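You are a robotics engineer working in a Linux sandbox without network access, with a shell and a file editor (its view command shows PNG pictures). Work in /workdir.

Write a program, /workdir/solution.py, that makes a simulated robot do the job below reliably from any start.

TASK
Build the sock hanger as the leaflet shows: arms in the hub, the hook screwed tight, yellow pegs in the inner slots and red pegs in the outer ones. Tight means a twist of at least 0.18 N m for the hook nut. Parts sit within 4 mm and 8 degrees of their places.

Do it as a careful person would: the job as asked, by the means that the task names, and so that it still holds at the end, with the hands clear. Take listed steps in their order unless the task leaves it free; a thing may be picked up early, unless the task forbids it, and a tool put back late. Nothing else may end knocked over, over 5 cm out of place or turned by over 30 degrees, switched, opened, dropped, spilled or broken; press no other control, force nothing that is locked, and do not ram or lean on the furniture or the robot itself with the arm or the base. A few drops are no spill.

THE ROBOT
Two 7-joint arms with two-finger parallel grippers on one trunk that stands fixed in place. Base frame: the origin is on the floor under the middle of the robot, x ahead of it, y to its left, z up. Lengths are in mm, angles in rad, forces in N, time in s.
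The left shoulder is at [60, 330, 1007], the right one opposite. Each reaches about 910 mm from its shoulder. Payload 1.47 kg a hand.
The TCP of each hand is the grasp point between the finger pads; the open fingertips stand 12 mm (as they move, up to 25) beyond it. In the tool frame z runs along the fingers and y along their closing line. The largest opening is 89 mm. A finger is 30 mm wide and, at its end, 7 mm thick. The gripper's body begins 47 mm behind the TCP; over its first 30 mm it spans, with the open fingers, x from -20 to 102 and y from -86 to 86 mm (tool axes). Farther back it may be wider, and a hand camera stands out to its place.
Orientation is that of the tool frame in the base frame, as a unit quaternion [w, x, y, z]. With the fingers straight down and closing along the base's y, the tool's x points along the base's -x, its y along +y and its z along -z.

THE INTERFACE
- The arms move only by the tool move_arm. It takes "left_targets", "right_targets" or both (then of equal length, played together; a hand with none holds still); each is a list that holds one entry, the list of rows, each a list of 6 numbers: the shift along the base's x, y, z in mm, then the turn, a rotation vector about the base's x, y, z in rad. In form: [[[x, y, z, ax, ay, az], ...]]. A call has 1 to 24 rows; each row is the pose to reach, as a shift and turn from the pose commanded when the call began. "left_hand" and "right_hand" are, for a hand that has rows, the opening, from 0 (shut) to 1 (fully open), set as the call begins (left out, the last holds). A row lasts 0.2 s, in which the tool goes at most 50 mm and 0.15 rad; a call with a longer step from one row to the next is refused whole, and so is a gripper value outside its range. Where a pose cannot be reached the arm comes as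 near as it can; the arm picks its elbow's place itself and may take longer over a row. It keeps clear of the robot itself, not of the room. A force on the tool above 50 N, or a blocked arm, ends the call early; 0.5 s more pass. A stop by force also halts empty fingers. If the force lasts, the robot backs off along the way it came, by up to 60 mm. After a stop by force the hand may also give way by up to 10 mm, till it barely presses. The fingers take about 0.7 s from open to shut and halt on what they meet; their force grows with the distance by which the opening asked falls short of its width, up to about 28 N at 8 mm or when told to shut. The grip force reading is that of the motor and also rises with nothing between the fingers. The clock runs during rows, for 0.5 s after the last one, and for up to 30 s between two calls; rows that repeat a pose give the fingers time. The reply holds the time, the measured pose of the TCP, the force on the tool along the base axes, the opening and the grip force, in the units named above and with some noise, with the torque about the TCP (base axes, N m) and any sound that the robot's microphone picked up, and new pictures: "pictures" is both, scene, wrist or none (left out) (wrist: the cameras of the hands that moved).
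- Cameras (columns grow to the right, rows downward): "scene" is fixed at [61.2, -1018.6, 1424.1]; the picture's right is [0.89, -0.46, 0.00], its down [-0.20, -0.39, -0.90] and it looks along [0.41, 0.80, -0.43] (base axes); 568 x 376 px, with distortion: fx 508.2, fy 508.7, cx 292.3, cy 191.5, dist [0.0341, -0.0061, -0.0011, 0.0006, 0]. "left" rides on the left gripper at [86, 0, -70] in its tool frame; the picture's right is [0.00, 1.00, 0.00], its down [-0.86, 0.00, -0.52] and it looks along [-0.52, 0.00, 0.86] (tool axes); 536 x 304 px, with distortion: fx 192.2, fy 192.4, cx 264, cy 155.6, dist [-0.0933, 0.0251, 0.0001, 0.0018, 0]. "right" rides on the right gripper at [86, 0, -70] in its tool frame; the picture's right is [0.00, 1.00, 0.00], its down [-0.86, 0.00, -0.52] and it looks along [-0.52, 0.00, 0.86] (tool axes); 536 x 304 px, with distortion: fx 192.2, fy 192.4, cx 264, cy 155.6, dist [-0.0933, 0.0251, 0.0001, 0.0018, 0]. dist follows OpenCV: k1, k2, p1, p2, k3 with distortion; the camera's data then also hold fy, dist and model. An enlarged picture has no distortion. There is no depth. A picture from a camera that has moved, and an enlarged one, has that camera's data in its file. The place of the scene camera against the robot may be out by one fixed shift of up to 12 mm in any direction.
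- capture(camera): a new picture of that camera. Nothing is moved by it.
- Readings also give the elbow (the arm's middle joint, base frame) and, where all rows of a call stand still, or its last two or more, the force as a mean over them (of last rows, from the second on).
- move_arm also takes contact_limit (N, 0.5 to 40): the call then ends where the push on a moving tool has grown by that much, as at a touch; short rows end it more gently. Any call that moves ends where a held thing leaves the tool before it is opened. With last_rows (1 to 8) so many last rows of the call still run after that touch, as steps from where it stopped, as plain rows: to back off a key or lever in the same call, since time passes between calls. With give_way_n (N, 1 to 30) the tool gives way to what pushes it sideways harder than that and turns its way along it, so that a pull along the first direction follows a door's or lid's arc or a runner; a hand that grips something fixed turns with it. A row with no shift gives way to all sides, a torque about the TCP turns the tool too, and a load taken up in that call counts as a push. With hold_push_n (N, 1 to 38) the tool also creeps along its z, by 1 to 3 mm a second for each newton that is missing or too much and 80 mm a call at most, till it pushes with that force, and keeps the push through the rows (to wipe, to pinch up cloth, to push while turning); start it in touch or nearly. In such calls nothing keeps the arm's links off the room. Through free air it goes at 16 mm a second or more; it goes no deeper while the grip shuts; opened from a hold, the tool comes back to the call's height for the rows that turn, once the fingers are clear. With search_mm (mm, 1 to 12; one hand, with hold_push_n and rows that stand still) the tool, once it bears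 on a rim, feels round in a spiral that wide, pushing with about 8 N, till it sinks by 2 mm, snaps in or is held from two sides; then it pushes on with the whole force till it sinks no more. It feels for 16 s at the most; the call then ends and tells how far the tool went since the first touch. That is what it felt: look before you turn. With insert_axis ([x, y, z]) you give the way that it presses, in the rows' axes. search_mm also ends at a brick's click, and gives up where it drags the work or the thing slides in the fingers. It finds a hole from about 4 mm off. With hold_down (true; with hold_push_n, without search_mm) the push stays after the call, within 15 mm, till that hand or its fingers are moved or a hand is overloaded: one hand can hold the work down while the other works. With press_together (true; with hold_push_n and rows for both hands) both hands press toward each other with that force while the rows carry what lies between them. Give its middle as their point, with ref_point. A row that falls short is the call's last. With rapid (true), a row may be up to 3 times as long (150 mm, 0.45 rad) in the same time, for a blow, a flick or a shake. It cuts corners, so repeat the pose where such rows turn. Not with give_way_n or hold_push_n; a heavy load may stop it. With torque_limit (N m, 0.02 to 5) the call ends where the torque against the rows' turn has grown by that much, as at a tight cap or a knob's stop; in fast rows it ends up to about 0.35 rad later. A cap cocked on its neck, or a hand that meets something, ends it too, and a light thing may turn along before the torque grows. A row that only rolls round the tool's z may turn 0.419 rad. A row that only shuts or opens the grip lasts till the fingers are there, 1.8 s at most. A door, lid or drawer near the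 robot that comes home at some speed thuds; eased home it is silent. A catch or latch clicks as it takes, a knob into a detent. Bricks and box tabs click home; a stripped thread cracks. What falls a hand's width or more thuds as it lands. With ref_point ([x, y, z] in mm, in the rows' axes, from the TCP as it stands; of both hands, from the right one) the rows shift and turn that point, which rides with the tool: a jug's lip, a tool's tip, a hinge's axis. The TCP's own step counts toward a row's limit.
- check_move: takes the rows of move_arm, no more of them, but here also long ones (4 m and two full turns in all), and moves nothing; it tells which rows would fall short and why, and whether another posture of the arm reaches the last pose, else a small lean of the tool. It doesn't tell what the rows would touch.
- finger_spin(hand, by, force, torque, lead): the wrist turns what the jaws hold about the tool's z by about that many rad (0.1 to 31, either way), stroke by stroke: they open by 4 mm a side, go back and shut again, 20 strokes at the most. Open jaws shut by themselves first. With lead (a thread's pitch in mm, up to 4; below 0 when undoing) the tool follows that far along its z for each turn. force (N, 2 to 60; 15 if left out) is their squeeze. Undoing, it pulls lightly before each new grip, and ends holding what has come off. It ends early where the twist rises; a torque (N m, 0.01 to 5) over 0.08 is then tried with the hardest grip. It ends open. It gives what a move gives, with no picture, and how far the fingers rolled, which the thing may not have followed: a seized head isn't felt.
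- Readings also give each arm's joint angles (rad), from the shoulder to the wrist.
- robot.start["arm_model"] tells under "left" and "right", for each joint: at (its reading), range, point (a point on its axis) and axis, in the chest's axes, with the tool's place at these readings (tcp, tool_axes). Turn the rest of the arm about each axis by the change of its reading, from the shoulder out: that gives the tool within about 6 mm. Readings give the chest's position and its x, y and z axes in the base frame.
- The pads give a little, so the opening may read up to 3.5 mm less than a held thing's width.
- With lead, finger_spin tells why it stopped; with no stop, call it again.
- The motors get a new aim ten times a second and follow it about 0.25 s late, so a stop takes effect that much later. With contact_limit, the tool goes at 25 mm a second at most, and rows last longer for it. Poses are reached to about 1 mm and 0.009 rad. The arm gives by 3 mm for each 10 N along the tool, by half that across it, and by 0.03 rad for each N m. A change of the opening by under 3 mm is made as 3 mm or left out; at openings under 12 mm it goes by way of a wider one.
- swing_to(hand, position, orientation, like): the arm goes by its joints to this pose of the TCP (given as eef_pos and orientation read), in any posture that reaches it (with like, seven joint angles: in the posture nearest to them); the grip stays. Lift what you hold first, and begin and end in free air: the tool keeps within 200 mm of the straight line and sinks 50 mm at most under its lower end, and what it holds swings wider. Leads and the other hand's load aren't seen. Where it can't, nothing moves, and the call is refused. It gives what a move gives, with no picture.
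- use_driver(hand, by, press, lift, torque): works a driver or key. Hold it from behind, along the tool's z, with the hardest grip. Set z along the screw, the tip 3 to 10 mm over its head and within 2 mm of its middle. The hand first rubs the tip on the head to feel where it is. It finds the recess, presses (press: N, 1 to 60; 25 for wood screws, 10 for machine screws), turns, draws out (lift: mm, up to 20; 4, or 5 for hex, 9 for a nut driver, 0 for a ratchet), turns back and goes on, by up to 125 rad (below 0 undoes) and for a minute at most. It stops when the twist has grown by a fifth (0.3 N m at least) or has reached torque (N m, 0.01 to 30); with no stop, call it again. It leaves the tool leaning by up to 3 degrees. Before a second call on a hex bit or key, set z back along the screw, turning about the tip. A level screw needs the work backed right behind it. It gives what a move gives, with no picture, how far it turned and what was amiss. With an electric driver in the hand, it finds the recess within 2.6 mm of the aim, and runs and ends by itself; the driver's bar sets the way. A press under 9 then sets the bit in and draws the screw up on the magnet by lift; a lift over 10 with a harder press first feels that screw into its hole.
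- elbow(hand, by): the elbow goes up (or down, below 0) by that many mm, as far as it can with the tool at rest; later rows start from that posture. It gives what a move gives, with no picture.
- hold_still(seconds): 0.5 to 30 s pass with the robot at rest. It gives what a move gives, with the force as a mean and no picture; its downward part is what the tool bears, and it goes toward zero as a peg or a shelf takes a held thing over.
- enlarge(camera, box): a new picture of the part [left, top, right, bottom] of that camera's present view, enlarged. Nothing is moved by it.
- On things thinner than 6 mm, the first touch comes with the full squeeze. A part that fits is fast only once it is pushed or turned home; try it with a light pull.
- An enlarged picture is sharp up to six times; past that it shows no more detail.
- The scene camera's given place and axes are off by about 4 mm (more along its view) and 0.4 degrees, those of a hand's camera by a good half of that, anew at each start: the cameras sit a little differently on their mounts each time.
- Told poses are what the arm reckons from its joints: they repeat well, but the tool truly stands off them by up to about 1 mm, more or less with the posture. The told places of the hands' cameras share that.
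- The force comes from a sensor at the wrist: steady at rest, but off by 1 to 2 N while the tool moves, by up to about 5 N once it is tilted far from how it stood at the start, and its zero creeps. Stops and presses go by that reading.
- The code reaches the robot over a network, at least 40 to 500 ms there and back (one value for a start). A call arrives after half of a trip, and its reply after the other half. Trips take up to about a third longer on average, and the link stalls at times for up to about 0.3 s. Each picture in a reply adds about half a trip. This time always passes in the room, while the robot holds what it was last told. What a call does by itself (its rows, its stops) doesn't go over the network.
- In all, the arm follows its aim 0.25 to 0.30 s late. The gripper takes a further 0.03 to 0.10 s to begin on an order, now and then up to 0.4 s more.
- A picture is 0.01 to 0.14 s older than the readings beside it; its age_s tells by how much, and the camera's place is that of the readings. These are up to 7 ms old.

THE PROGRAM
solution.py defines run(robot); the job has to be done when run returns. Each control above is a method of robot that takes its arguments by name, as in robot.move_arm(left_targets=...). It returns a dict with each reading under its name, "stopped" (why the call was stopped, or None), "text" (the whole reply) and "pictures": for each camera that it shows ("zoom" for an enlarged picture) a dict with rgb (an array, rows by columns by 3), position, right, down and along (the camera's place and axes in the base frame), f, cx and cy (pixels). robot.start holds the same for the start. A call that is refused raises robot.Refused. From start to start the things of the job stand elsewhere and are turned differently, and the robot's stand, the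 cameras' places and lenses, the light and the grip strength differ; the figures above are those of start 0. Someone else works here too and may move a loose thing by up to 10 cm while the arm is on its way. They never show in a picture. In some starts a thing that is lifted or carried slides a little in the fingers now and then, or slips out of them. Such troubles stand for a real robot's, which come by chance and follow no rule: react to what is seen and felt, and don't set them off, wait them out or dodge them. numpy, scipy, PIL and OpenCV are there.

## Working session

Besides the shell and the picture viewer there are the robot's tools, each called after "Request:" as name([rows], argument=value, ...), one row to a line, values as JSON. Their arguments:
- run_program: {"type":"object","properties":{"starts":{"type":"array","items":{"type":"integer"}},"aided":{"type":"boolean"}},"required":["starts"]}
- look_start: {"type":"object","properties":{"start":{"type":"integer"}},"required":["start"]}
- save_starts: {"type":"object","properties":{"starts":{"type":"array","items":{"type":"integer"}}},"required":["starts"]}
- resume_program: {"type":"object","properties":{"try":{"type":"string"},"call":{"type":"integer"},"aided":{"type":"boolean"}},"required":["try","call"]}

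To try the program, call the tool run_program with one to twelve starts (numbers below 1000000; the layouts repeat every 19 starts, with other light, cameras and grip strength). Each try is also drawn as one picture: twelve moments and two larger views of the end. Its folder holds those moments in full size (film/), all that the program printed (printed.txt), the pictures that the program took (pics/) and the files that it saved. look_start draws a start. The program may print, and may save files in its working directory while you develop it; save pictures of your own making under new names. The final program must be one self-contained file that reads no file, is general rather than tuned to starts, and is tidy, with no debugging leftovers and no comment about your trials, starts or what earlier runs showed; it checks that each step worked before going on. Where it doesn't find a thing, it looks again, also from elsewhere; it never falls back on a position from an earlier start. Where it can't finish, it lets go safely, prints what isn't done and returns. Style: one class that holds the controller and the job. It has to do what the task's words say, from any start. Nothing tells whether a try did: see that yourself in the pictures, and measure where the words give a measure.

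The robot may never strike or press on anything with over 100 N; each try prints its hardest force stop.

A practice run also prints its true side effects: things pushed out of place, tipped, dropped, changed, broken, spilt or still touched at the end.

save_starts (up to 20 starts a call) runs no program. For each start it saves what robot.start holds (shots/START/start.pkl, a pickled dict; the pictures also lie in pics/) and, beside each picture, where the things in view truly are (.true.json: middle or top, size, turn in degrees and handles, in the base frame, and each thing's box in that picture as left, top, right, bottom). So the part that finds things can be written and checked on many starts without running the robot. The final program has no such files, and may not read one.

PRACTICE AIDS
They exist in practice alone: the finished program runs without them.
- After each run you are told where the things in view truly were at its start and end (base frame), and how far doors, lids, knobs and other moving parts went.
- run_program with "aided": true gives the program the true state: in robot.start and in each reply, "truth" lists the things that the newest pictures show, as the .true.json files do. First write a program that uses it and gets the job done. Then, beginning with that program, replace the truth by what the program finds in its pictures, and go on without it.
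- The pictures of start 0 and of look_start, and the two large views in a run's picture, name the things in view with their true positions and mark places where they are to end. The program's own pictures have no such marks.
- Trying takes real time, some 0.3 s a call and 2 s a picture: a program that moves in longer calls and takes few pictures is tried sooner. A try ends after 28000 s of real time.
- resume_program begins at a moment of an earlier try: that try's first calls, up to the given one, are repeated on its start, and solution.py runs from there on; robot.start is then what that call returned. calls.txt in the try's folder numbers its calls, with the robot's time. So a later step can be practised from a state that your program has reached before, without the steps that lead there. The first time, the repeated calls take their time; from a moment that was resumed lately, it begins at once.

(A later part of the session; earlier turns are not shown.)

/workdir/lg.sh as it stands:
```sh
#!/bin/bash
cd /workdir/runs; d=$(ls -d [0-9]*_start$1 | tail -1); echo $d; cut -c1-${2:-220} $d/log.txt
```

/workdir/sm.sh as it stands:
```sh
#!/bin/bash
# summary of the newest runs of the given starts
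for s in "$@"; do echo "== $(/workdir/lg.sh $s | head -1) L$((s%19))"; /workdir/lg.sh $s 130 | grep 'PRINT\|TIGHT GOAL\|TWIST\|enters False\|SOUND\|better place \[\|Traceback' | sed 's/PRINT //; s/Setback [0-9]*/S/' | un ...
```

Request:
run_program(starts=[72,73,74,75,76,78,80,81,83,84,85,86])

```text
start 72: the program ran to its end; ended at 1184 s after 719 calls; force stops 0; side effects: none; picture: runs/033_start72/film.png
truly, at the start (base frame, mm): sock hanger hub middle [503.0, 219.0, 798.0], turned -70.0 degrees; hanger arm middle [415.0, 399.0, 753.0], turned -17.0 degrees; hanger peg middle [379.0, -122.0, 784.0], turned -92.0 degrees; hanger peg middle [384.0, -18.0, 784.0], turned -92.0 degrees; hanger arm middle [356.0, 580.0, 755.0], turned 123.0 degrees; hanger peg middle [452.0, -177.0, 784.0], turned -92.0 degrees; hanger peg middle [377.0, -174.0, 784.0], turned -92.0 degrees; hanger arm middle [590.0, 535.0, 755.0], turned 96.0 degrees; hanger peg middle [456.0, -74.0, 784.0], turned -92.0 degrees; hanger peg middle [454.0, -125.0, 784.0], turned -92.0 degrees; hanger arm middle [526.0, 548.0, 755.0], turned -89.0 degrees; hanger peg middle [381.0, -70.0, 784.0], turned -92.0 degrees; hanger peg middle [458.0, -22.0, 784.0], turned -92.0 degrees; hook nut middle [594.0, 63.0, 756.0], turned 94.0 degrees; hanger peg board middle [470.0, -100.0, 758.0], turned -92.0 degrees; sock hanger leaflet middle [790.0, 308.0, 873.0], turned -91.0 degrees
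truly, at the end (base frame, mm): sock hanger hub middle [504.0, 224.0, 798.0], turned -45.0 degrees; hanger arm middle [556.0, 275.0, 835.0], turned 45.0 degrees; hanger peg middle [553.0, 173.0, 821.0], turned -46.0 degrees; hanger peg middle [586.0, 305.0, 821.0], turned 45.0 degrees; hanger arm middle [555.0, 172.0, 835.0], turned -46.0 degrees; hanger peg middle [554.0, 274.0, 821.0], turned 45.0 degrees; hanger peg middle [422.0, 307.0, 821.0], turned -46.0 degrees; hanger arm middle [453.0, 277.0, 835.0], turned 134.0 degrees; hanger peg middle [454.0, 276.0, 821.0], turned 134.0 degrees; hanger peg middle [421.0, 144.0, 821.0], turned -136.0 degrees; hanger arm middle [451.0, 173.0, 835.0], turned -136.0 degrees; hanger peg middle [453.0, 175.0, 821.0], turned -136.0 degrees; hanger peg middle [584.0, 142.0, 821.0], turned -45.0 degrees; hook nut middle [504.0, 224.0, 887.0], turned 38.0 degrees; hanger arm board middle [463.0, 518.0, 748.0], turned -89.0 degrees
The sock hanger is built.

start 73: the program ran to its end; ended at 1131 s after 691 calls; force stops 0; side effects: none; picture: runs/033_start73/film.png
truly, at the start (base frame, mm): sock hanger hub middle [527.0, 149.0, 798.0], turned -70.0 degrees; hanger arm middle [332.0, 352.0, 749.0], turned 97.0 degrees; hanger peg middle [375.0, -198.0, 784.0], turned -97.0 degrees; hanger peg middle [387.0, -95.0, 784.0], turned -97.0 degrees; hanger arm middle [608.0, 367.0, 752.0], turned 6.0 degrees; hanger peg middle [443.0, -258.0, 784.0], turned -97.0 degrees; hanger peg middle [369.0, -250.0, 784.0], turned -97.0 degrees; hanger arm middle [369.0, 516.0, 754.0], turned -159.0 degrees; hanger peg middle [455.0, -155.0, 784.0], turned -97.0 degrees; hanger peg middle [449.0, -207.0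, 784.0], turned -97.0 degrees; hanger arm middle [518.0, 386.0, 758.0], turned 93.0 degrees; hanger peg middle [381.0, -146.0, 784.0], turned -97.0 degrees; hanger peg middle [461.0, -103.0, 784.0], turned -97.0 degrees; hook nut middle [576.0, -89.0, 771.0], turned 97.0 degrees; hanger peg board middle [467.0, -182.0, 758.0], turned -97.0 degrees
truly, at the end (base frame, mm): sock hanger hub middle [535.0, 148.0, 798.0], turned -66.0 degrees; hanger arm middle [468.0, 118.0, 835.0], turned -156.0 degrees; hanger peg middle [506.0, 213.0, 821.0], turned 115.0 degrees; hanger peg middle [583.0, 42.0, 821.0], turned -65.0 degrees; hanger arm middle [602.0, 178.0, 835.0], turned 24.0 degrees; hanger peg middle [565.0, 83.0, 821.0], turned -67.0 degrees; hanger peg middle [487.0, 254.0, 821.0], turned -66.0 degrees; hanger arm middle [565.0, 81.0, 835.0], turned -66.0 degrees; hanger peg middle [600.0, 177.0, 821.0], turned 24.0 degrees; hanger peg middle [641.0, 196.0, 821.0], turned 25.0 degrees; hanger arm middle [505.0, 215.0, 835.0], turned 114.0 degrees; hanger peg middle [469.0, 119.0, 821.0], turned -156.0 degrees; hanger peg middle [429.0, 101.0, 821.0], turned -156.0 degrees; hook nut middle [535.0, 148.0, 887.0], turned 19.0 degrees; hanger arm board middle [469.0, 470.0, 748.0], turned -88.0 degrees
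The sock hanger is built.

start 74: the program ran to its end; ended at 1093 s after 668 calls; force stops 0; side effects: none; picture: runs/033_start74/film.png
truly, at the start (base frame, mm): sock hanger hub middle [628.0, 262.0, 798.0], turned 28.0 degrees; hanger arm middle [653.0, 542.0, 758.0], turned -174.0 degrees; hanger peg middle [487.0, -30.0, 784.0], turned -89.0 degrees; hanger peg middle [486.0, 74.0, 784.0], turned -89.0 degrees; hanger arm middle [589.0, 490.0, 755.0], turned -9.0 degrees; hanger peg middle [562.0, -81.0, 784.0], turned -89.0 degrees; hanger peg middle [487.0, -82.0, 784.0], turned -89.0 degrees; hanger arm middle [565.0, 664.0, 755.0], turned 96.0 degrees; hanger peg middle [561.0, 23.0, 784.0], turned -89.0 degrees; hanger peg middle [562.0, -29.0, 784.0], turned -89.0 degrees; hanger arm middle [671.0, 632.0, 755.0], turned 125.0 degrees; hanger peg middle [486.0, 22.0, 784.0], turned -89.0 degrees; hanger peg middle [561.0, 75.0, 784.0], turned -89.0 degrees; hook nut middle [715.0, 42.0, 768.0], turned 33.0 degrees; hanger peg board middle [576.0, -3.0, 758.0], turned -89.0 degrees; red plug middle [774.0, -151.0, 754.0], turned -90.0 degrees
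truly, at the end (base frame, mm): sock hanger hub middle [624.0, 263.0, 798.0], turned -89.0 degrees; hanger arm middle [697.0, 262.0, 835.0], turned 0.0 degrees; hanger peg middle [625.0, 191.0, 821.0], turned -90.0 degrees; hanger peg middle [740.0, 262.0, 821.0], turned 180.0 degrees; hanger arm middle [625.0, 190.0, 835.0], turned -90.0 degrees; hanger peg middle [696.0, 262.0, 821.0], turned 0.0 degrees; hanger peg middle [509.0, 262.0, 821.0], turned 0.0 degrees; hanger arm middle [551.0, 262.0, 835.0], turned -180.0 degrees; hanger peg middle [625.0, 334.0, 821.0], turned 90.0 degrees; hanger peg middle [624.0, 379.0, 821.0], turned 90.0 degrees; hanger arm middle [624.0, 336.0, 835.0], turned 90.0 degrees; hanger peg middle [553.0, 263.0, 821.0], turned 0.0 degrees; hanger peg middle [625.0, 147.0, 821.0], turned -92.0 degrees; hook nut middle [624.0, 263.0, 887.0], turned -97.0 degrees
The sock hanger is built.

start 75: the program ran to its end; ended at 1347 s after 710 calls; force stops 0; side effects: none; picture: runs/033_start75/film.png
truly, at the start (base frame, mm): sock hanger hub middle [655.0, 249.0, 798.0], turned -171.0 degrees; hanger arm middle [405.0, 449.0, 750.0], turned 97.0 degrees; hanger peg middle [480.0, -103.0, 784.0], turned -83.0 degrees; hanger peg middle [469.0, 0.0, 784.0], turned -83.0 degrees; hanger arm middle [550.0, 577.0, 755.0], turned -53.0 degrees; hanger peg middle [561.0, -146.0, 784.0], turned -83.0 degrees; hanger peg middle [486.0, -155.0, 784.0], turned -83.0 degrees; hanger arm middle [711.0, 480.0, 752.0], turned 49.0 degrees; hanger peg middle [549.0, -43.0, 784.0], turned -83.0 degrees; hanger peg middle [555.0, -94.0, 784.0], turned -83.0 degrees; hanger arm middle [616.0, 436.0, 756.0], turned -111.0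 degrees; hanger peg middle [475.0, -51.0, 784.0], turned -83.0 degrees; hanger peg middle [543.0, 9.0, 784.0], turned -83.0 degrees; hook nut middle [670.0, -104.0, 773.0], turned 172.0 degrees; hanger peg board middle [567.0, -67.0, 758.0], turned -83.0 degrees
truly, at the end (base frame, mm): sock hanger hub middle [657.0, 245.0, 798.0], turned -179.0 degrees; hanger arm middle [658.0, 172.0, 835.0], turned -89.0 degrees; hanger peg middle [728.0, 246.0, 821.0], turned 1.0 degrees; hanger peg middle [541.0, 244.0, 821.0], turned -179.0 degrees; hanger arm middle [730.0, 246.0, 835.0], turned 1.0 degrees; hanger peg middle [658.0, 174.0, 821.0], turned -89.0 degrees; hanger peg middle [655.0, 361.0, 821.0], turned 89.0 degrees; hanger arm middle [584.0, 245.0, 835.0], turned -179.0 degrees; hanger peg middle [656.0, 317.0, 821.0], turned 91.0 degrees; hanger peg middle [658.0, 130.0, 821.0], turned -90.0 degrees; hanger arm middle [656.0, 318.0, 835.0], turned 91.0 degrees; hanger peg middle [585.0, 245.0, 821.0], turned -179.0 degrees; hanger peg middle [772.0, 247.0, 821.0], turned 1.0 degrees; hook nut middle [657.0, 245.0, 887.0], turned 56.0 degrees
The sock hanger is built.

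start 76: the program ran to its end; ended at 1642 s after 855 calls; force stops 0; side effects: none; picture: runs/033_start76/film.png
truly, at the start (base frame, mm): sock hanger hub middle [621.0, 136.0, 798.0], turned -176.0 degrees; hanger arm middle [493.0, 258.0, 750.0], turned 173.0 degrees; hanger peg middle [465.0, -267.0, 784.0], turned -88.0 degrees; hanger peg middle [462.0, -163.0, 784.0], turned -88.0 degrees; hanger arm middle [630.0, 477.0, 755.0], turned -97.0 degrees; hanger peg middle [542.0, -316.0, 784.0], turned -88.0 degrees; hanger peg middle [467.0, -319.0, 784.0], turned -88.0 degrees; hanger arm middle [575.0, 388.0, 758.0], turned -86.0 degrees; hanger peg middle [538.0, -212.0, 784.0], turned -88.0 degrees; hanger peg middle [540.0, -264.0, 784.0], turned -88.0 degrees; hanger arm middle [735.0, 337.0, 754.0], turned 97.0 degrees; hanger peg middle [464.0, -215.0, 784.0], turned -88.0 degrees; hanger peg middle [537.0, -160.0, 784.0], turned -88.0 degrees; hook nut middle [724.0, -219.0, 765.0], turned -89.0 degrees; hanger peg board middle [554.0, -238.0, 758.0], turned -88.0 degrees
truly, at the end (base frame, mm): sock hanger hub middle [502.0, 52.0, 798.0], turned -180.0 degrees; hanger arm middle [575.0, 52.0, 835.0], turned 0.0 degrees; hanger peg middle [574.0, 53.0, 821.0], turned 0.0 degrees; hanger peg middle [618.0, 53.0, 821.0], turned 0.0 degrees; hanger arm middle [502.0, -21.0, 835.0], turned -90.0 degrees; hanger peg middle [503.0, 124.0, 821.0], turned 90.0 degrees; hanger peg middle [502.0, -63.0, 821.0], turned -90.0 degrees; hanger arm middle [502.0, 125.0, 835.0], turned 90.0 degrees; hanger peg middle [431.0, 54.0, 821.0], turned 178.0 degrees; hanger peg middle [387.0, 56.0, 821.0], turned 177.0 degrees; hanger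 arm middle [429.0, 54.0, 835.0], turned 178.0 degrees; hanger peg middle [503.0, -19.0, 821.0], turned -90.0 degrees; hanger peg middle [503.0, 168.0, 821.0], turned 90.0 degrees; hook nut middle [502.0, 52.0, 887.0], turned -5.0 degrees
The sock hanger is built.

start 78: the program ran to its end; ended at 1700 s after 883 calls; force stops 0; side effects: none; picture: runs/033_start78/film.png
truly, at the start (base frame, mm): sock hanger hub middle [499.0, 168.0, 798.0], turned 37.0 degrees; hanger arm middle [317.0, 376.0, 758.0], turned -104.0 degrees; hanger peg middle [326.0, -236.0, 784.0], turned -97.0 degrees; hanger peg middle [337.0, -133.0, 784.0], turned -97.0 degrees; hanger arm middle [305.0, 517.0, 754.0], turned 82.0 degrees; hanger peg middle [394.0, -297.0, 784.0], turned -97.0 degrees; hanger peg middle [320.0, -288.0, 784.0], turned -97.0 degrees; hanger arm middle [451.0, 516.0, 755.0], turned -43.0 degrees; hanger peg middle [406.0, -193.0, 784.0], turned -97.0 degrees; hanger peg middle [400.0, -245.0, 784.0], turned -97.0 degrees; hanger arm middle [566.0, 303.0, 748.0], turned 46.0 degrees; hanger peg middle [332.0, -185.0, 784.0], turned -97.0 degrees; hanger peg middle [412.0, -142.0, 784.0], turned -97.0 degrees; hook nut middle [522.0, -170.0, 773.0], turned 15.0 degrees; hanger peg board middle [418.0, -221.0, 758.0], turned -97.0 degrees; red plug middle [624.0, -343.0, 754.0], turned -90.0 degrees
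truly, at the end (base frame, mm): sock hanger hub middle [500.0, 167.0, 798.0], turned 38.0 degrees; hanger arm middle [455.0, 226.0, 833.0], turned 128.0 degrees; hanger peg middle [326.0, -236.0, 784.0], turned -97.0 degrees; hanger peg middle [337.0, -133.0, 784.0], turned -97.0 degrees; hanger arm middle [544.0, 109.0, 833.0], turned -52.0 degrees; hanger peg middle [394.0, -297.0, 784.0], turned -97.0 degrees; hanger peg middle [320.0, -288.0, 784.0], turned -97.0 degrees; hanger arm middle [441.0, 123.0, 833.0], turned -142.0 degrees; hanger peg middle [406.0, -193.0, 784.0], turned -97.0 degrees; hanger peg middle [400.0, -245.0, 784.0], turned -97.0 degrees; hanger arm middle [558.0, 212.0, 833.0], turned 38.0 degrees; hanger peg middle [331.0, -185.0, 784.0], turned -97.0 degrees; hanger peg middle [412.0, -142.0, 784.0], turned -97.0 degrees; hook nut middle [440.0, -226.0, 765.0], turned -8.0 degrees; hanger arm board middle [422.0, 419.0, 748.0], turned -95.0 degrees
Not done: 1 x hook nut not mounted, 4 x yellow peg not mounted, 4 x red peg not mounted, hook nut not tight

start 80: the program ran to its end; ended at 1179 s after 697 calls; force stops 0; side effects: none; picture: runs/033_start80/film.png
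truly, at the start (base frame, mm): sock hanger hub middle [411.0, 187.0, 798.0], turned 154.0 degrees; hanger arm middle [291.0, 561.0, 753.0], turned -165.0 degrees; hanger peg middle [336.0, -167.0, 784.0], turned -86.0 degrees; hanger peg middle [328.0, -63.0, 784.0], turned -86.0 degrees; hanger arm middle [332.0, 353.0, 753.0], turned -139.0 degrees; hanger peg middle [415.0, -213.0, 784.0], turned -86.0 degrees; hanger peg middle [340.0, -218.0, 784.0], turned -86.0 degrees; hanger arm middle [468.0, 494.0, 755.0], turned 92.0 degrees; hanger peg middle [407.0, -109.0, 784.0], turned -86.0 degrees; hanger peg middle [411.0, -161.0, 784.0], turned -86.0 degrees; hanger arm middle [530.0, 461.0, 755.0], turned -85.0 degrees; hanger peg middle [332.0, -115.0, 784.0], turned -86.0 degrees; hanger peg middle [403.0, -57.0, 784.0], turned -86.0 degrees; hook nut middle [495.0, -221.0, 773.0], turned 75.0 degrees; sock hanger leaflet middle [740.0, 115.0, 873.0], turned -87.0 degrees; hanger peg board middle [424.0, -134.0, 758.0], turned -86.0 degrees
truly, at the end (base frame, mm): sock hanger hub middle [417.0, 190.0, 798.0], turned 122.0 degrees; hanger arm middle [455.0, 128.0, 835.0], turned -58.0 degrees; hanger peg middle [355.0, 152.0, 821.0], turned -148.0 degrees; hanger peg middle [319.0, 129.0, 821.0], turned -149.0 degrees; hanger arm middle [379.0, 252.0, 835.0], turned 121.0 degrees; hanger peg middle [478.0, 227.0, 821.0], turned 31.0 degrees; hanger peg middle [357.0, 289.0, 821.0], turned 121.0 degrees; hanger arm middle [355.0, 151.0, 835.0], turned -148.0 degrees; hanger peg middle [454.0, 129.0, 821.0], turned -59.0 degrees; hanger peg middle [516.0, 250.0, 821.0], turned 31.0 degrees; hanger arm middle [479.0, 228.0, 835.0], turned 32.0 degrees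; hanger peg middle [380.0, 250.0, 821.0], turned 122.0 degrees; hanger peg middle [477.0, 91.0, 821.0], turned 121.0 degrees; hook nut middle [417.0, 190.0, 887.0], turned 27.0 degrees; hanger arm board middle [412.0, 476.0, 748.0], turned -85.0 degrees
The sock hanger is built.

start 81: the program ran to its end; ended at 1312 s after 685 calls; force stops 0; side effects: none; picture: runs/033_start81/film.png
truly, at the start (base frame, mm): sock hanger hub middle [660.0, 143.0, 798.0], turned 151.0 degrees; hanger arm middle [473.0, 304.0, 752.0], turned -150.0 degrees; hanger peg middle [486.0, -247.0, 784.0], turned -91.0 degrees; hanger peg middle [488.0, -143.0, 784.0], turned -91.0 degrees; hanger arm middle [646.0, 383.0, 756.0], turned 167.0 degrees; hanger peg middle [561.0, -301.0, 784.0], turned -91.0 degrees; hanger peg middle [486.0, -299.0, 784.0], turned -91.0 degrees; hanger arm middle [418.0, 449.0, 751.0], turned -91.0 degrees; hanger peg middle [562.0, -197.0, 784.0], turned -91.0 degrees; hanger peg middle [561.0, -249.0, 784.0], turned -91.0 degrees; hanger arm middle [676.0, 511.0, 755.0], turned 46.0 degrees; hanger peg middle [487.0, -195.0, 784.0], turned -91.0 degrees; hanger peg middle [563.0, -145.0, 784.0], turned -91.0 degrees; hook nut middle [609.0, -127.0, 773.0], turned 103.0 degrees; hanger peg board middle [577.0, -223.0, 758.0], turned -91.0 degrees
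truly, at the end (base frame, mm): sock hanger hub middle [511.0, 53.0, 798.0], turned 151.0 degrees; hanger arm middle [546.0, 116.0, 835.0], turned 61.0 degrees; hanger peg middle [475.0, -9.0, 821.0], turned -120.0 degrees; hanger peg middle [567.0, 153.0, 821.0], turned 61.0 degrees; hanger arm middle [447.0, 89.0, 835.0], turned 151.0 degrees; hanger peg middle [448.0, 88.0, 821.0], turned 153.0 degrees; hanger peg middle [410.0, 109.0, 821.0], turned 151.0 degrees; hanger arm middle [475.0, -11.0, 835.0], turned -119.0 degrees; hanger peg middle [545.0, 115.0, 821.0], turned 61.0 degrees; hanger peg middle [454.0, -48.0, 821.0], turned -119.0 degrees; hanger arm middle [575.0, 17.0, 835.0], turned -29.0 degrees; hanger peg middle [573.0, 18.0, 821.0], turned -30.0 degrees; hanger peg middle [612.0, -4.0, 821.0], turned -29.0 degrees; hook nut middle [511.0, 53.0, 887.0], turned 57.0 degrees
The sock hanger is built.

start 83: the program ran to its end; ended at 1305 s after 775 calls; force stops 0; side effects: none; picture: runs/033_start83/film.png
truly, at the start (base frame, mm): sock hanger hub middle [482.0, 107.0, 798.0], turned 13.0 degrees; hanger arm middle [397.0, 338.0, 755.0], turned 179.0 degrees; hanger peg middle [372.0, -218.0, 784.0], turned -89.0 degrees; hanger peg middle [370.0, -114.0, 784.0], turned -89.0 degrees; hanger arm middle [360.0, 500.0, 755.0], turned -88.0 degrees; hanger peg middle [447.0, -269.0, 784.0], turned -89.0 degrees; hanger peg middle [372.0, -270.0, 784.0], turned -89.0 degrees; hanger arm middle [573.0, 311.0, 754.0], turned -24.0 degrees; hanger peg middle [446.0, -165.0, 784.0], turned -89.0 degrees; hanger peg middle [446.0, -217.0, 784.0], turned -89.0 degrees; hanger arm middle [573.0, 464.0, 755.0], turned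 169.0 degrees; hanger peg middle [371.0, -166.0, 784.0], turned -89.0 degrees; hanger peg middle [445.0, -113.0, 784.0], turned -89.0 degrees; hook nut middle [403.0, -324.0, 771.0], turned -97.0 degrees; hanger peg board middle [461.0, -190.0, 758.0], turned -89.0 degrees; sock hanger leaflet middle [796.0, 105.0, 873.0], turned -89.0 degrees
truly, at the end (base frame, mm): sock hanger hub middle [480.0, 109.0, 798.0], turned 16.0 degrees; hanger arm middle [460.0, 180.0, 835.0], turned 106.0 degrees; hanger peg middle [548.0, 129.0, 821.0], turned 16.0 degrees; hanger peg middle [368.0, 78.0, 821.0], turned -164.0 degrees; hanger arm middle [500.0, 39.0, 835.0], turned -74.0 degrees; hanger peg middle [460.0, 178.0, 821.0], turned 106.0 degrees; hanger peg middle [511.0, -2.0, 821.0], turned 106.0 degrees; hanger arm middle [550.0, 129.0, 835.0], turned 16.0 degrees; hanger peg middle [411.0, 91.0, 821.0], turned -164.0 degrees; hanger peg middle [590.0, 141.0, 821.0], turned 16.0 degrees; hanger arm middle [409.0, 90.0, 835.0], turned -164.0 degrees; hanger peg middle [499.0, 41.0, 821.0], turned -74.0 degrees; hanger peg middle [448.0, 221.0, 821.0], turned -74.0 degrees; hook nut middle [480.0, 109.0, 887.0], turned 11.0 degrees; hanger arm board middle [480.0, 424.0, 748.0], turned -92.0 degrees
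The sock hanger is built.

start 84: the program ran to its end; ended at 1673 s after 968 calls; force stops 0; side effects: none; picture: runs/033_start84/film.png
truly, at the start (base frame, mm): sock hanger hub middle [629.0, 149.0, 798.0], turned -152.0 degrees; hanger arm middle [441.0, 321.0, 753.0], turned -30.0 degrees; hanger peg middle [433.0, -268.0, 784.0], turned -83.0 degrees; hanger peg middle [421.0, -165.0, 784.0], turned -83.0 degrees; hanger arm middle [464.0, 524.0, 754.0], turned 115.0 degrees; hanger peg middle [514.0, -311.0, 784.0], turned -83.0 degrees; hanger peg middle [439.0, -319.0, 784.0], turned -83.0 degrees; hanger arm middle [590.0, 518.0, 755.0], turned 38.0 degrees; hanger peg middle [502.0, -207.0, 784.0], turned -83.0 degrees; hanger peg middle [508.0, -259.0, 784.0], turned -83.0 degrees; hanger arm middle [660.0, 336.0, 750.0], turned 135.0 degrees; hanger peg middle [427.0, -216.0, 784.0], turned -83.0 degrees; hanger peg middle [495.0, -156.0, 784.0], turned -83.0 degrees; hook nut middle [552.0, -66.0, 756.0], turned 110.0 degrees; hanger peg board middle [520.0, -231.0, 758.0], turned -83.0 degrees; sock hanger leaflet middle [845.0, 113.0, 873.0], turned -91.0 degrees
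truly, at the end (base frame, mm): sock hanger hub middle [562.0, 152.0, 798.0], turned -128.0 degrees; hanger arm middle [516.0, 94.0, 835.0], turned -128.0 degrees; hanger peg middle [619.0, 108.0, 821.0], turned 143.0 degrees; hanger peg middle [632.0, 243.0, 821.0], turned 52.0 degrees; hanger arm middle [619.0, 107.0, 835.0], turned -38.0 degrees; hanger peg middle [517.0, 95.0, 821.0], turned -128.0 degrees; hanger peg middle [490.0, 60.0, 821.0], turned -128.0 degrees; hanger arm middle [504.0, 197.0, 835.0], turned 142.0 degrees; hanger peg middle [606.0, 209.0, 821.0], turned -130.0 degrees; hanger peg middle [653.0, 82.0, 821.0], turned 142.0 degrees; hanger arm middle [606.0, 209.0, 835.0], turned 52.0 degrees; hanger peg middle [505.0, 196.0, 821.0], turned 142.0 degrees; hanger peg middle [470.0, 223.0, 821.0], turned -39.0 degrees; hook nut middle [562.0, 152.0, 887.0], turned 46.0 degrees; hanger arm board middle [517.0, 447.0, 748.0], turned -83.0 degrees
The sock hanger is built.

start 85: the program ran to its end; ended at 1193 s after 728 calls; force stops 0; side effects: none; picture: runs/033_start85/film.png
truly, at the start (base frame, mm): sock hanger hub middle [706.0, 0.0, 798.0], turned -79.0 degrees; hanger arm middle [732.0, 493.0, 755.0], turned -81.0 degrees; hanger peg middle [518.0, -280.0, 784.0], turned -93.0 degrees; hanger peg middle [524.0, -177.0, 784.0], turned -93.0 degrees; hanger arm middle [575.0, 410.0, 758.0], turned -89.0 degrees; hanger peg middle [590.0, -336.0, 784.0], turned -93.0 degrees; hanger peg middle [515.0, -332.0, 784.0], turned -93.0 degrees; hanger arm middle [733.0, 264.0, 747.0], turned 16.0 degrees; hanger peg middle [596.0, -233.0, 784.0], turned -93.0 degrees; hanger peg middle [593.0, -284.0,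 784.0], turned -93.0 degrees; hanger arm middle [679.0, 384.0, 755.0], turned -15.0 degrees; hanger peg middle [521.0, -229.0, 784.0], turned -93.0 degrees; hanger peg middle [599.0, -181.0, 784.0], turned -93.0 degrees; hook nut middle [664.0, -166.0, 773.0], turned -116.0 degrees; hanger peg board middle [610.0, -259.0, 758.0], turned -93.0 degrees
truly, at the end (base frame, mm): sock hanger hub middle [519.0, 18.0, 798.0], turned -82.0 degrees; hanger arm middle [528.0, -55.0, 835.0], turned -82.0 degrees; hanger peg middle [528.0, -53.0, 821.0], turned -82.0 degrees; hanger peg middle [633.0, 33.0, 821.0], turned 8.0 degrees; hanger arm middle [510.0, 90.0, 835.0], turned 98.0 degrees; hanger peg middle [590.0, 27.0, 821.0], turned 8.0 degrees; hanger peg middle [534.0, -97.0, 821.0], turned -82.0 degrees; hanger arm middle [591.0, 27.0, 835.0], turned 8.0 degrees; hanger peg middle [447.0, 8.0, 821.0], turned -173.0 degrees; hanger peg middle [504.0, 133.0, 821.0], turned 95.0 degrees; hanger arm middle [446.0, 9.0, 835.0], turned -173.0 degrees; hanger peg middle [510.0, 89.0, 821.0], turned 98.0 degrees; hanger peg middle [404.0, 3.0, 821.0], turned -173.0 degrees; hook nut middle [519.0, 18.0, 887.0], turned 2.0 degrees
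The sock hanger is built.

start 86: the program ran to its end; ended at 1212 s after 693 calls; force stops 0; side effects: none; picture: runs/033_start86/film.png
truly, at the start (base frame, mm): sock hanger hub middle [645.0, 235.0, 798.0], turned -169.0 degrees; hanger arm middle [416.0, 449.0, 755.0], turned 62.0 degrees; hanger peg middle [440.0, -122.0, 784.0], turned -89.0 degrees; hanger peg middle [438.0, -18.0, 784.0], turned -89.0 degrees; hanger arm middle [591.0, 447.0, 755.0], turned -18.0 degrees; hanger peg middle [516.0, -173.0, 784.0], turned -89.0 degrees; hanger peg middle [441.0, -174.0, 784.0], turned -89.0 degrees; hanger arm middle [604.0, 362.0, 755.0], turned -9.0 degrees; hanger peg middle [514.0, -69.0, 784.0], turned -89.0 degrees; hanger peg middle [515.0, -121.0, 784.0], turned -89.0 degrees; hanger arm middle [606.0, 541.0, 755.0], turned -137.0 degrees; hanger peg middle [439.0, -70.0, 784.0], turned -89.0 degrees; hanger peg middle [513.0, -17.0, 784.0], turned -89.0 degrees; hook nut middle [619.0, -224.0, 768.0], turned -30.0 degrees; hanger peg board middle [529.0, -95.0, 758.0], turned -89.0 degrees; hanger arm board middle [530.0, 475.0, 748.0], turned -90.0 degrees
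truly, at the end (base frame, mm): sock hanger hub middle [577.0, 176.0, 798.0], turned -168.0 degrees; hanger arm middle [505.0, 160.0, 835.0], turned -167.0 degrees; hanger peg middle [592.0, 106.0, 821.0], turned -78.0 degrees; hanger peg middle [601.0, 62.0, 821.0], turned 103.0 degrees; hanger arm middle [561.0, 247.0, 835.0], turned 102.0 degrees; hanger peg middle [507.0, 160.0, 821.0], turned 13.0 degrees; hanger peg middle [552.0, 289.0, 821.0], turned -78.0 degrees; hanger arm middle [648.0, 191.0, 835.0], turned 13.0 degrees; hanger peg middle [561.0, 245.0, 821.0], turned 102.0 degrees; hanger peg middle [689.0, 200.0, 821.0], turned 12.0 degrees; hanger arm middle [592.0, 104.0, 835.0], turned -78.0 degrees; hanger peg middle [646.0, 191.0, 821.0], turned 13.0 degrees; hanger peg middle [464.0, 150.0, 821.0], turned -167.0 degrees; hook nut middle [577.0, 176.0, 887.0], turned 8.0 degrees; hanger arm board middle [530.0, 475.0, 748.0], turned -90.0 degrees
The sock hanger is built.
```

```bash
cd /workdir; N=9 ./sm.sh 72 73 74 75 76 78 80 81 83 84 85 86 | grep -v 'is built' | cut -c1-110; ./lg.sh 78 200 | grep -v 'loc audit' | grep -m1 -B7 -A16 'Setback 1'
```

```text
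== 033_start72 L15
  1 better place [501.46 218.17 844.48] [43.7  0.   0. ] [0.18]
  1 S: there is no way to bring the hook nut to its place
  1   TWIST 0.29 5
== 033_start73 L16
  1   enters False dz 6.0 [-0.3 -0.2 -0.2]
  1   TWIST 0.26 5
== 033_start74 L17
  1   TWIST 0.33 2
  1 S: the yellow peg is not seen in its place
== 033_start75 L18
  1   TWIST 0.32 8
== 033_start76 L0
  1 better place [516.61  46.09 843.86] [3.7 0.  0. ] [4.49]
  1 S: the fingers did not close well on the arm
  1 S: the arm has to be looked for
  1     SOUND 210 heard: thud
  1 S: the left hand was stopped on its way: stopped (left hand): the held thing left the tool; the commanded 
  1   TWIST 0.31 7
== 033_start78 L2
  1 S: the hook nut is no longer where it was
  1 S: the hook nut has to be looked for
 38 S: there is no way to bring the hook nut to its place
  1 Not done: 1 x hook nut not mounted, 4 x yellow peg not mounted, 4 x red peg not mounted, hook nut not tigh
== 033_start80 L4
  1   enters False dz 1.1 [ 0.1  0.  -0.1]
  1   enters False dz 1.4 [-0.2  0.2 -0.2]
  1   TWIST 0.29 6
== 033_start81 L5
  1 better place [509.75  53.06 844.85] [61.29  0.    0.  ] [9.61]
  1   TWIST 0.31 7
== 033_start83 L7
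  2 S: the hub is not where it was seen
  1   TWIST 0.35 7
== 033_start84 L8
  1 S: the hub is not where it was seen
  1   TWIST 0.3 9
  1     SOUND 623 heard: thud
  1 S: the right hand was stopped on its way: stopped (right hand): the held thing left the tool; the commande
  1     SOUND 691 heard: thud
  1 S: the left hand was stopped on its way: stopped (left hand): the held thing left the tool; the commanded 
  1 better place [560.9  153.17 844.53] [52.05  0.    0.  ] [2.77]
  2 S: there is no way to bring the red peg to its place
  1     SOUND 860 heard: thud, thud
== 033_start85 L9
  1 better place [526.09  15.97 843.64] [10.95  0.    0.  ] [37.57]
  1 S: the fingers did not close well on the arm
  1 S: the arm has to be looked for
  1   TWIST 0.28 5
== 033_start86 L10
  1 better place [570.21 176.23 844.09] [10.81  0.    0.  ] [6.14]
  1   TWIST 0.27 6
STEP call 204 t 349.4 mounted 4 hub [499.67 167.27 844.29] [37.71  0.    0.  ]
    loc view_hanger None v[71, 72] s=0.86 n=1681 d=[-0.5  0.  -0.3] [-0.  -0.1 -0.1]
STEP call 210 t 358.1 mounted 4 hub [499.17 167.31 844.29] [37.64  0.    0.  ]
    loc inspect white v[73, 74] s=0.77 n=243 d=[-0.8  1.9 -0.1] [ 1.1 -3.9 -3. ]
    loc inspect white v[73, 74] s=0.77 n=243 d=[-0.  0. -0.] [ 0. -0.  0.]
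  plan hook nut [('right', [10.0, -0.0, 2.0], [-1.0, 0.0, 0.0], 0.0, 0.0), ('left', [0.0, 0.0, 64.0], [0.0, 0.0, -1.0], 0.7, 0.0), ('left', [0.0, 0.0, 64.0], [0.0, 0.0, -1.0], 0.0, 0.0)] 1.0s call 218
    loc approach white v[75] s=0.08 n=106 d=[-1.9 -1.2  0.4] [-0.   0.1  1.2]
PRINT Setback 1: the hook nut is no longer where it was
STOCK call 222
    loc view_hanger None v[76, 77] s=0.85 n=1679 d=[ 0.2  0.1 -0. ] [ 0.  -0.1 -0. ]
STEP call 230 t 395.3 mounted 4 hub [499.32 167.43 844.29] [37.64  0.    0.  ]
    loc inspect white v[78, 79] s=0.19 n=229 d=[-17.1 -17.7  24.2] [-2.6 -2.   0.6]
    loc inspect white v[78, 79] s=0.26 n=207 d=[33.4 -3.3 32.3] [ 2.8 -5.1  6.2]
    loc inspect white v[78, 79] s=0.31 n=173 d=[ -0.9  -1.1 -10.1] [-0.6  0.1  0. ]
    loc inspect white v[78, 79] s=0.34 n=182 d=[ 0.1 -4.4  6.7] [-0.8  0.1  0. ]
    loc inspect white v[78, 79] s=0.34 n=179 d=[-0.   4.3 -6.2] [ 1.3 -0.1 -0.1]
PRINT Setback 2: the hook nut has to be looked for
STOCK call 238
    loc view_hanger None v[80, 81] s=0.86 n=1678 d=[-0.1  0.1  0. ] [-0.  -0.1 -0. ]
    loc view_hanger None v[94] s=0.87 n=857 d=[-0.4 -0.3 -0.8] [ 0.  -0.1 -0. ]
SURVEY 37s table 740.3 [('hub', 499, 167, 798), ('yel', 407, -193, 784), ('yel', 331, -185, 784), ('yel', 326, -236, 784), ('yel', 395, -294, 784), ('red', 412, -141, 784), ('red', 319, -287, 784), ('
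STEP call 281 t 488.4 mounted 4 hub [498.83 167.22 844.29] [37.62  0.    0.  ]
    loc inspect white v[95, 96] s=0.80 n=225 d=[ 1.  -0.6  5.7] [ 2.2 11.2 -6.4]
    loc inspect white v[95, 96] s=0.80 n=226 d=[-0.  0.  0.] [-0. -0. -0.]
```

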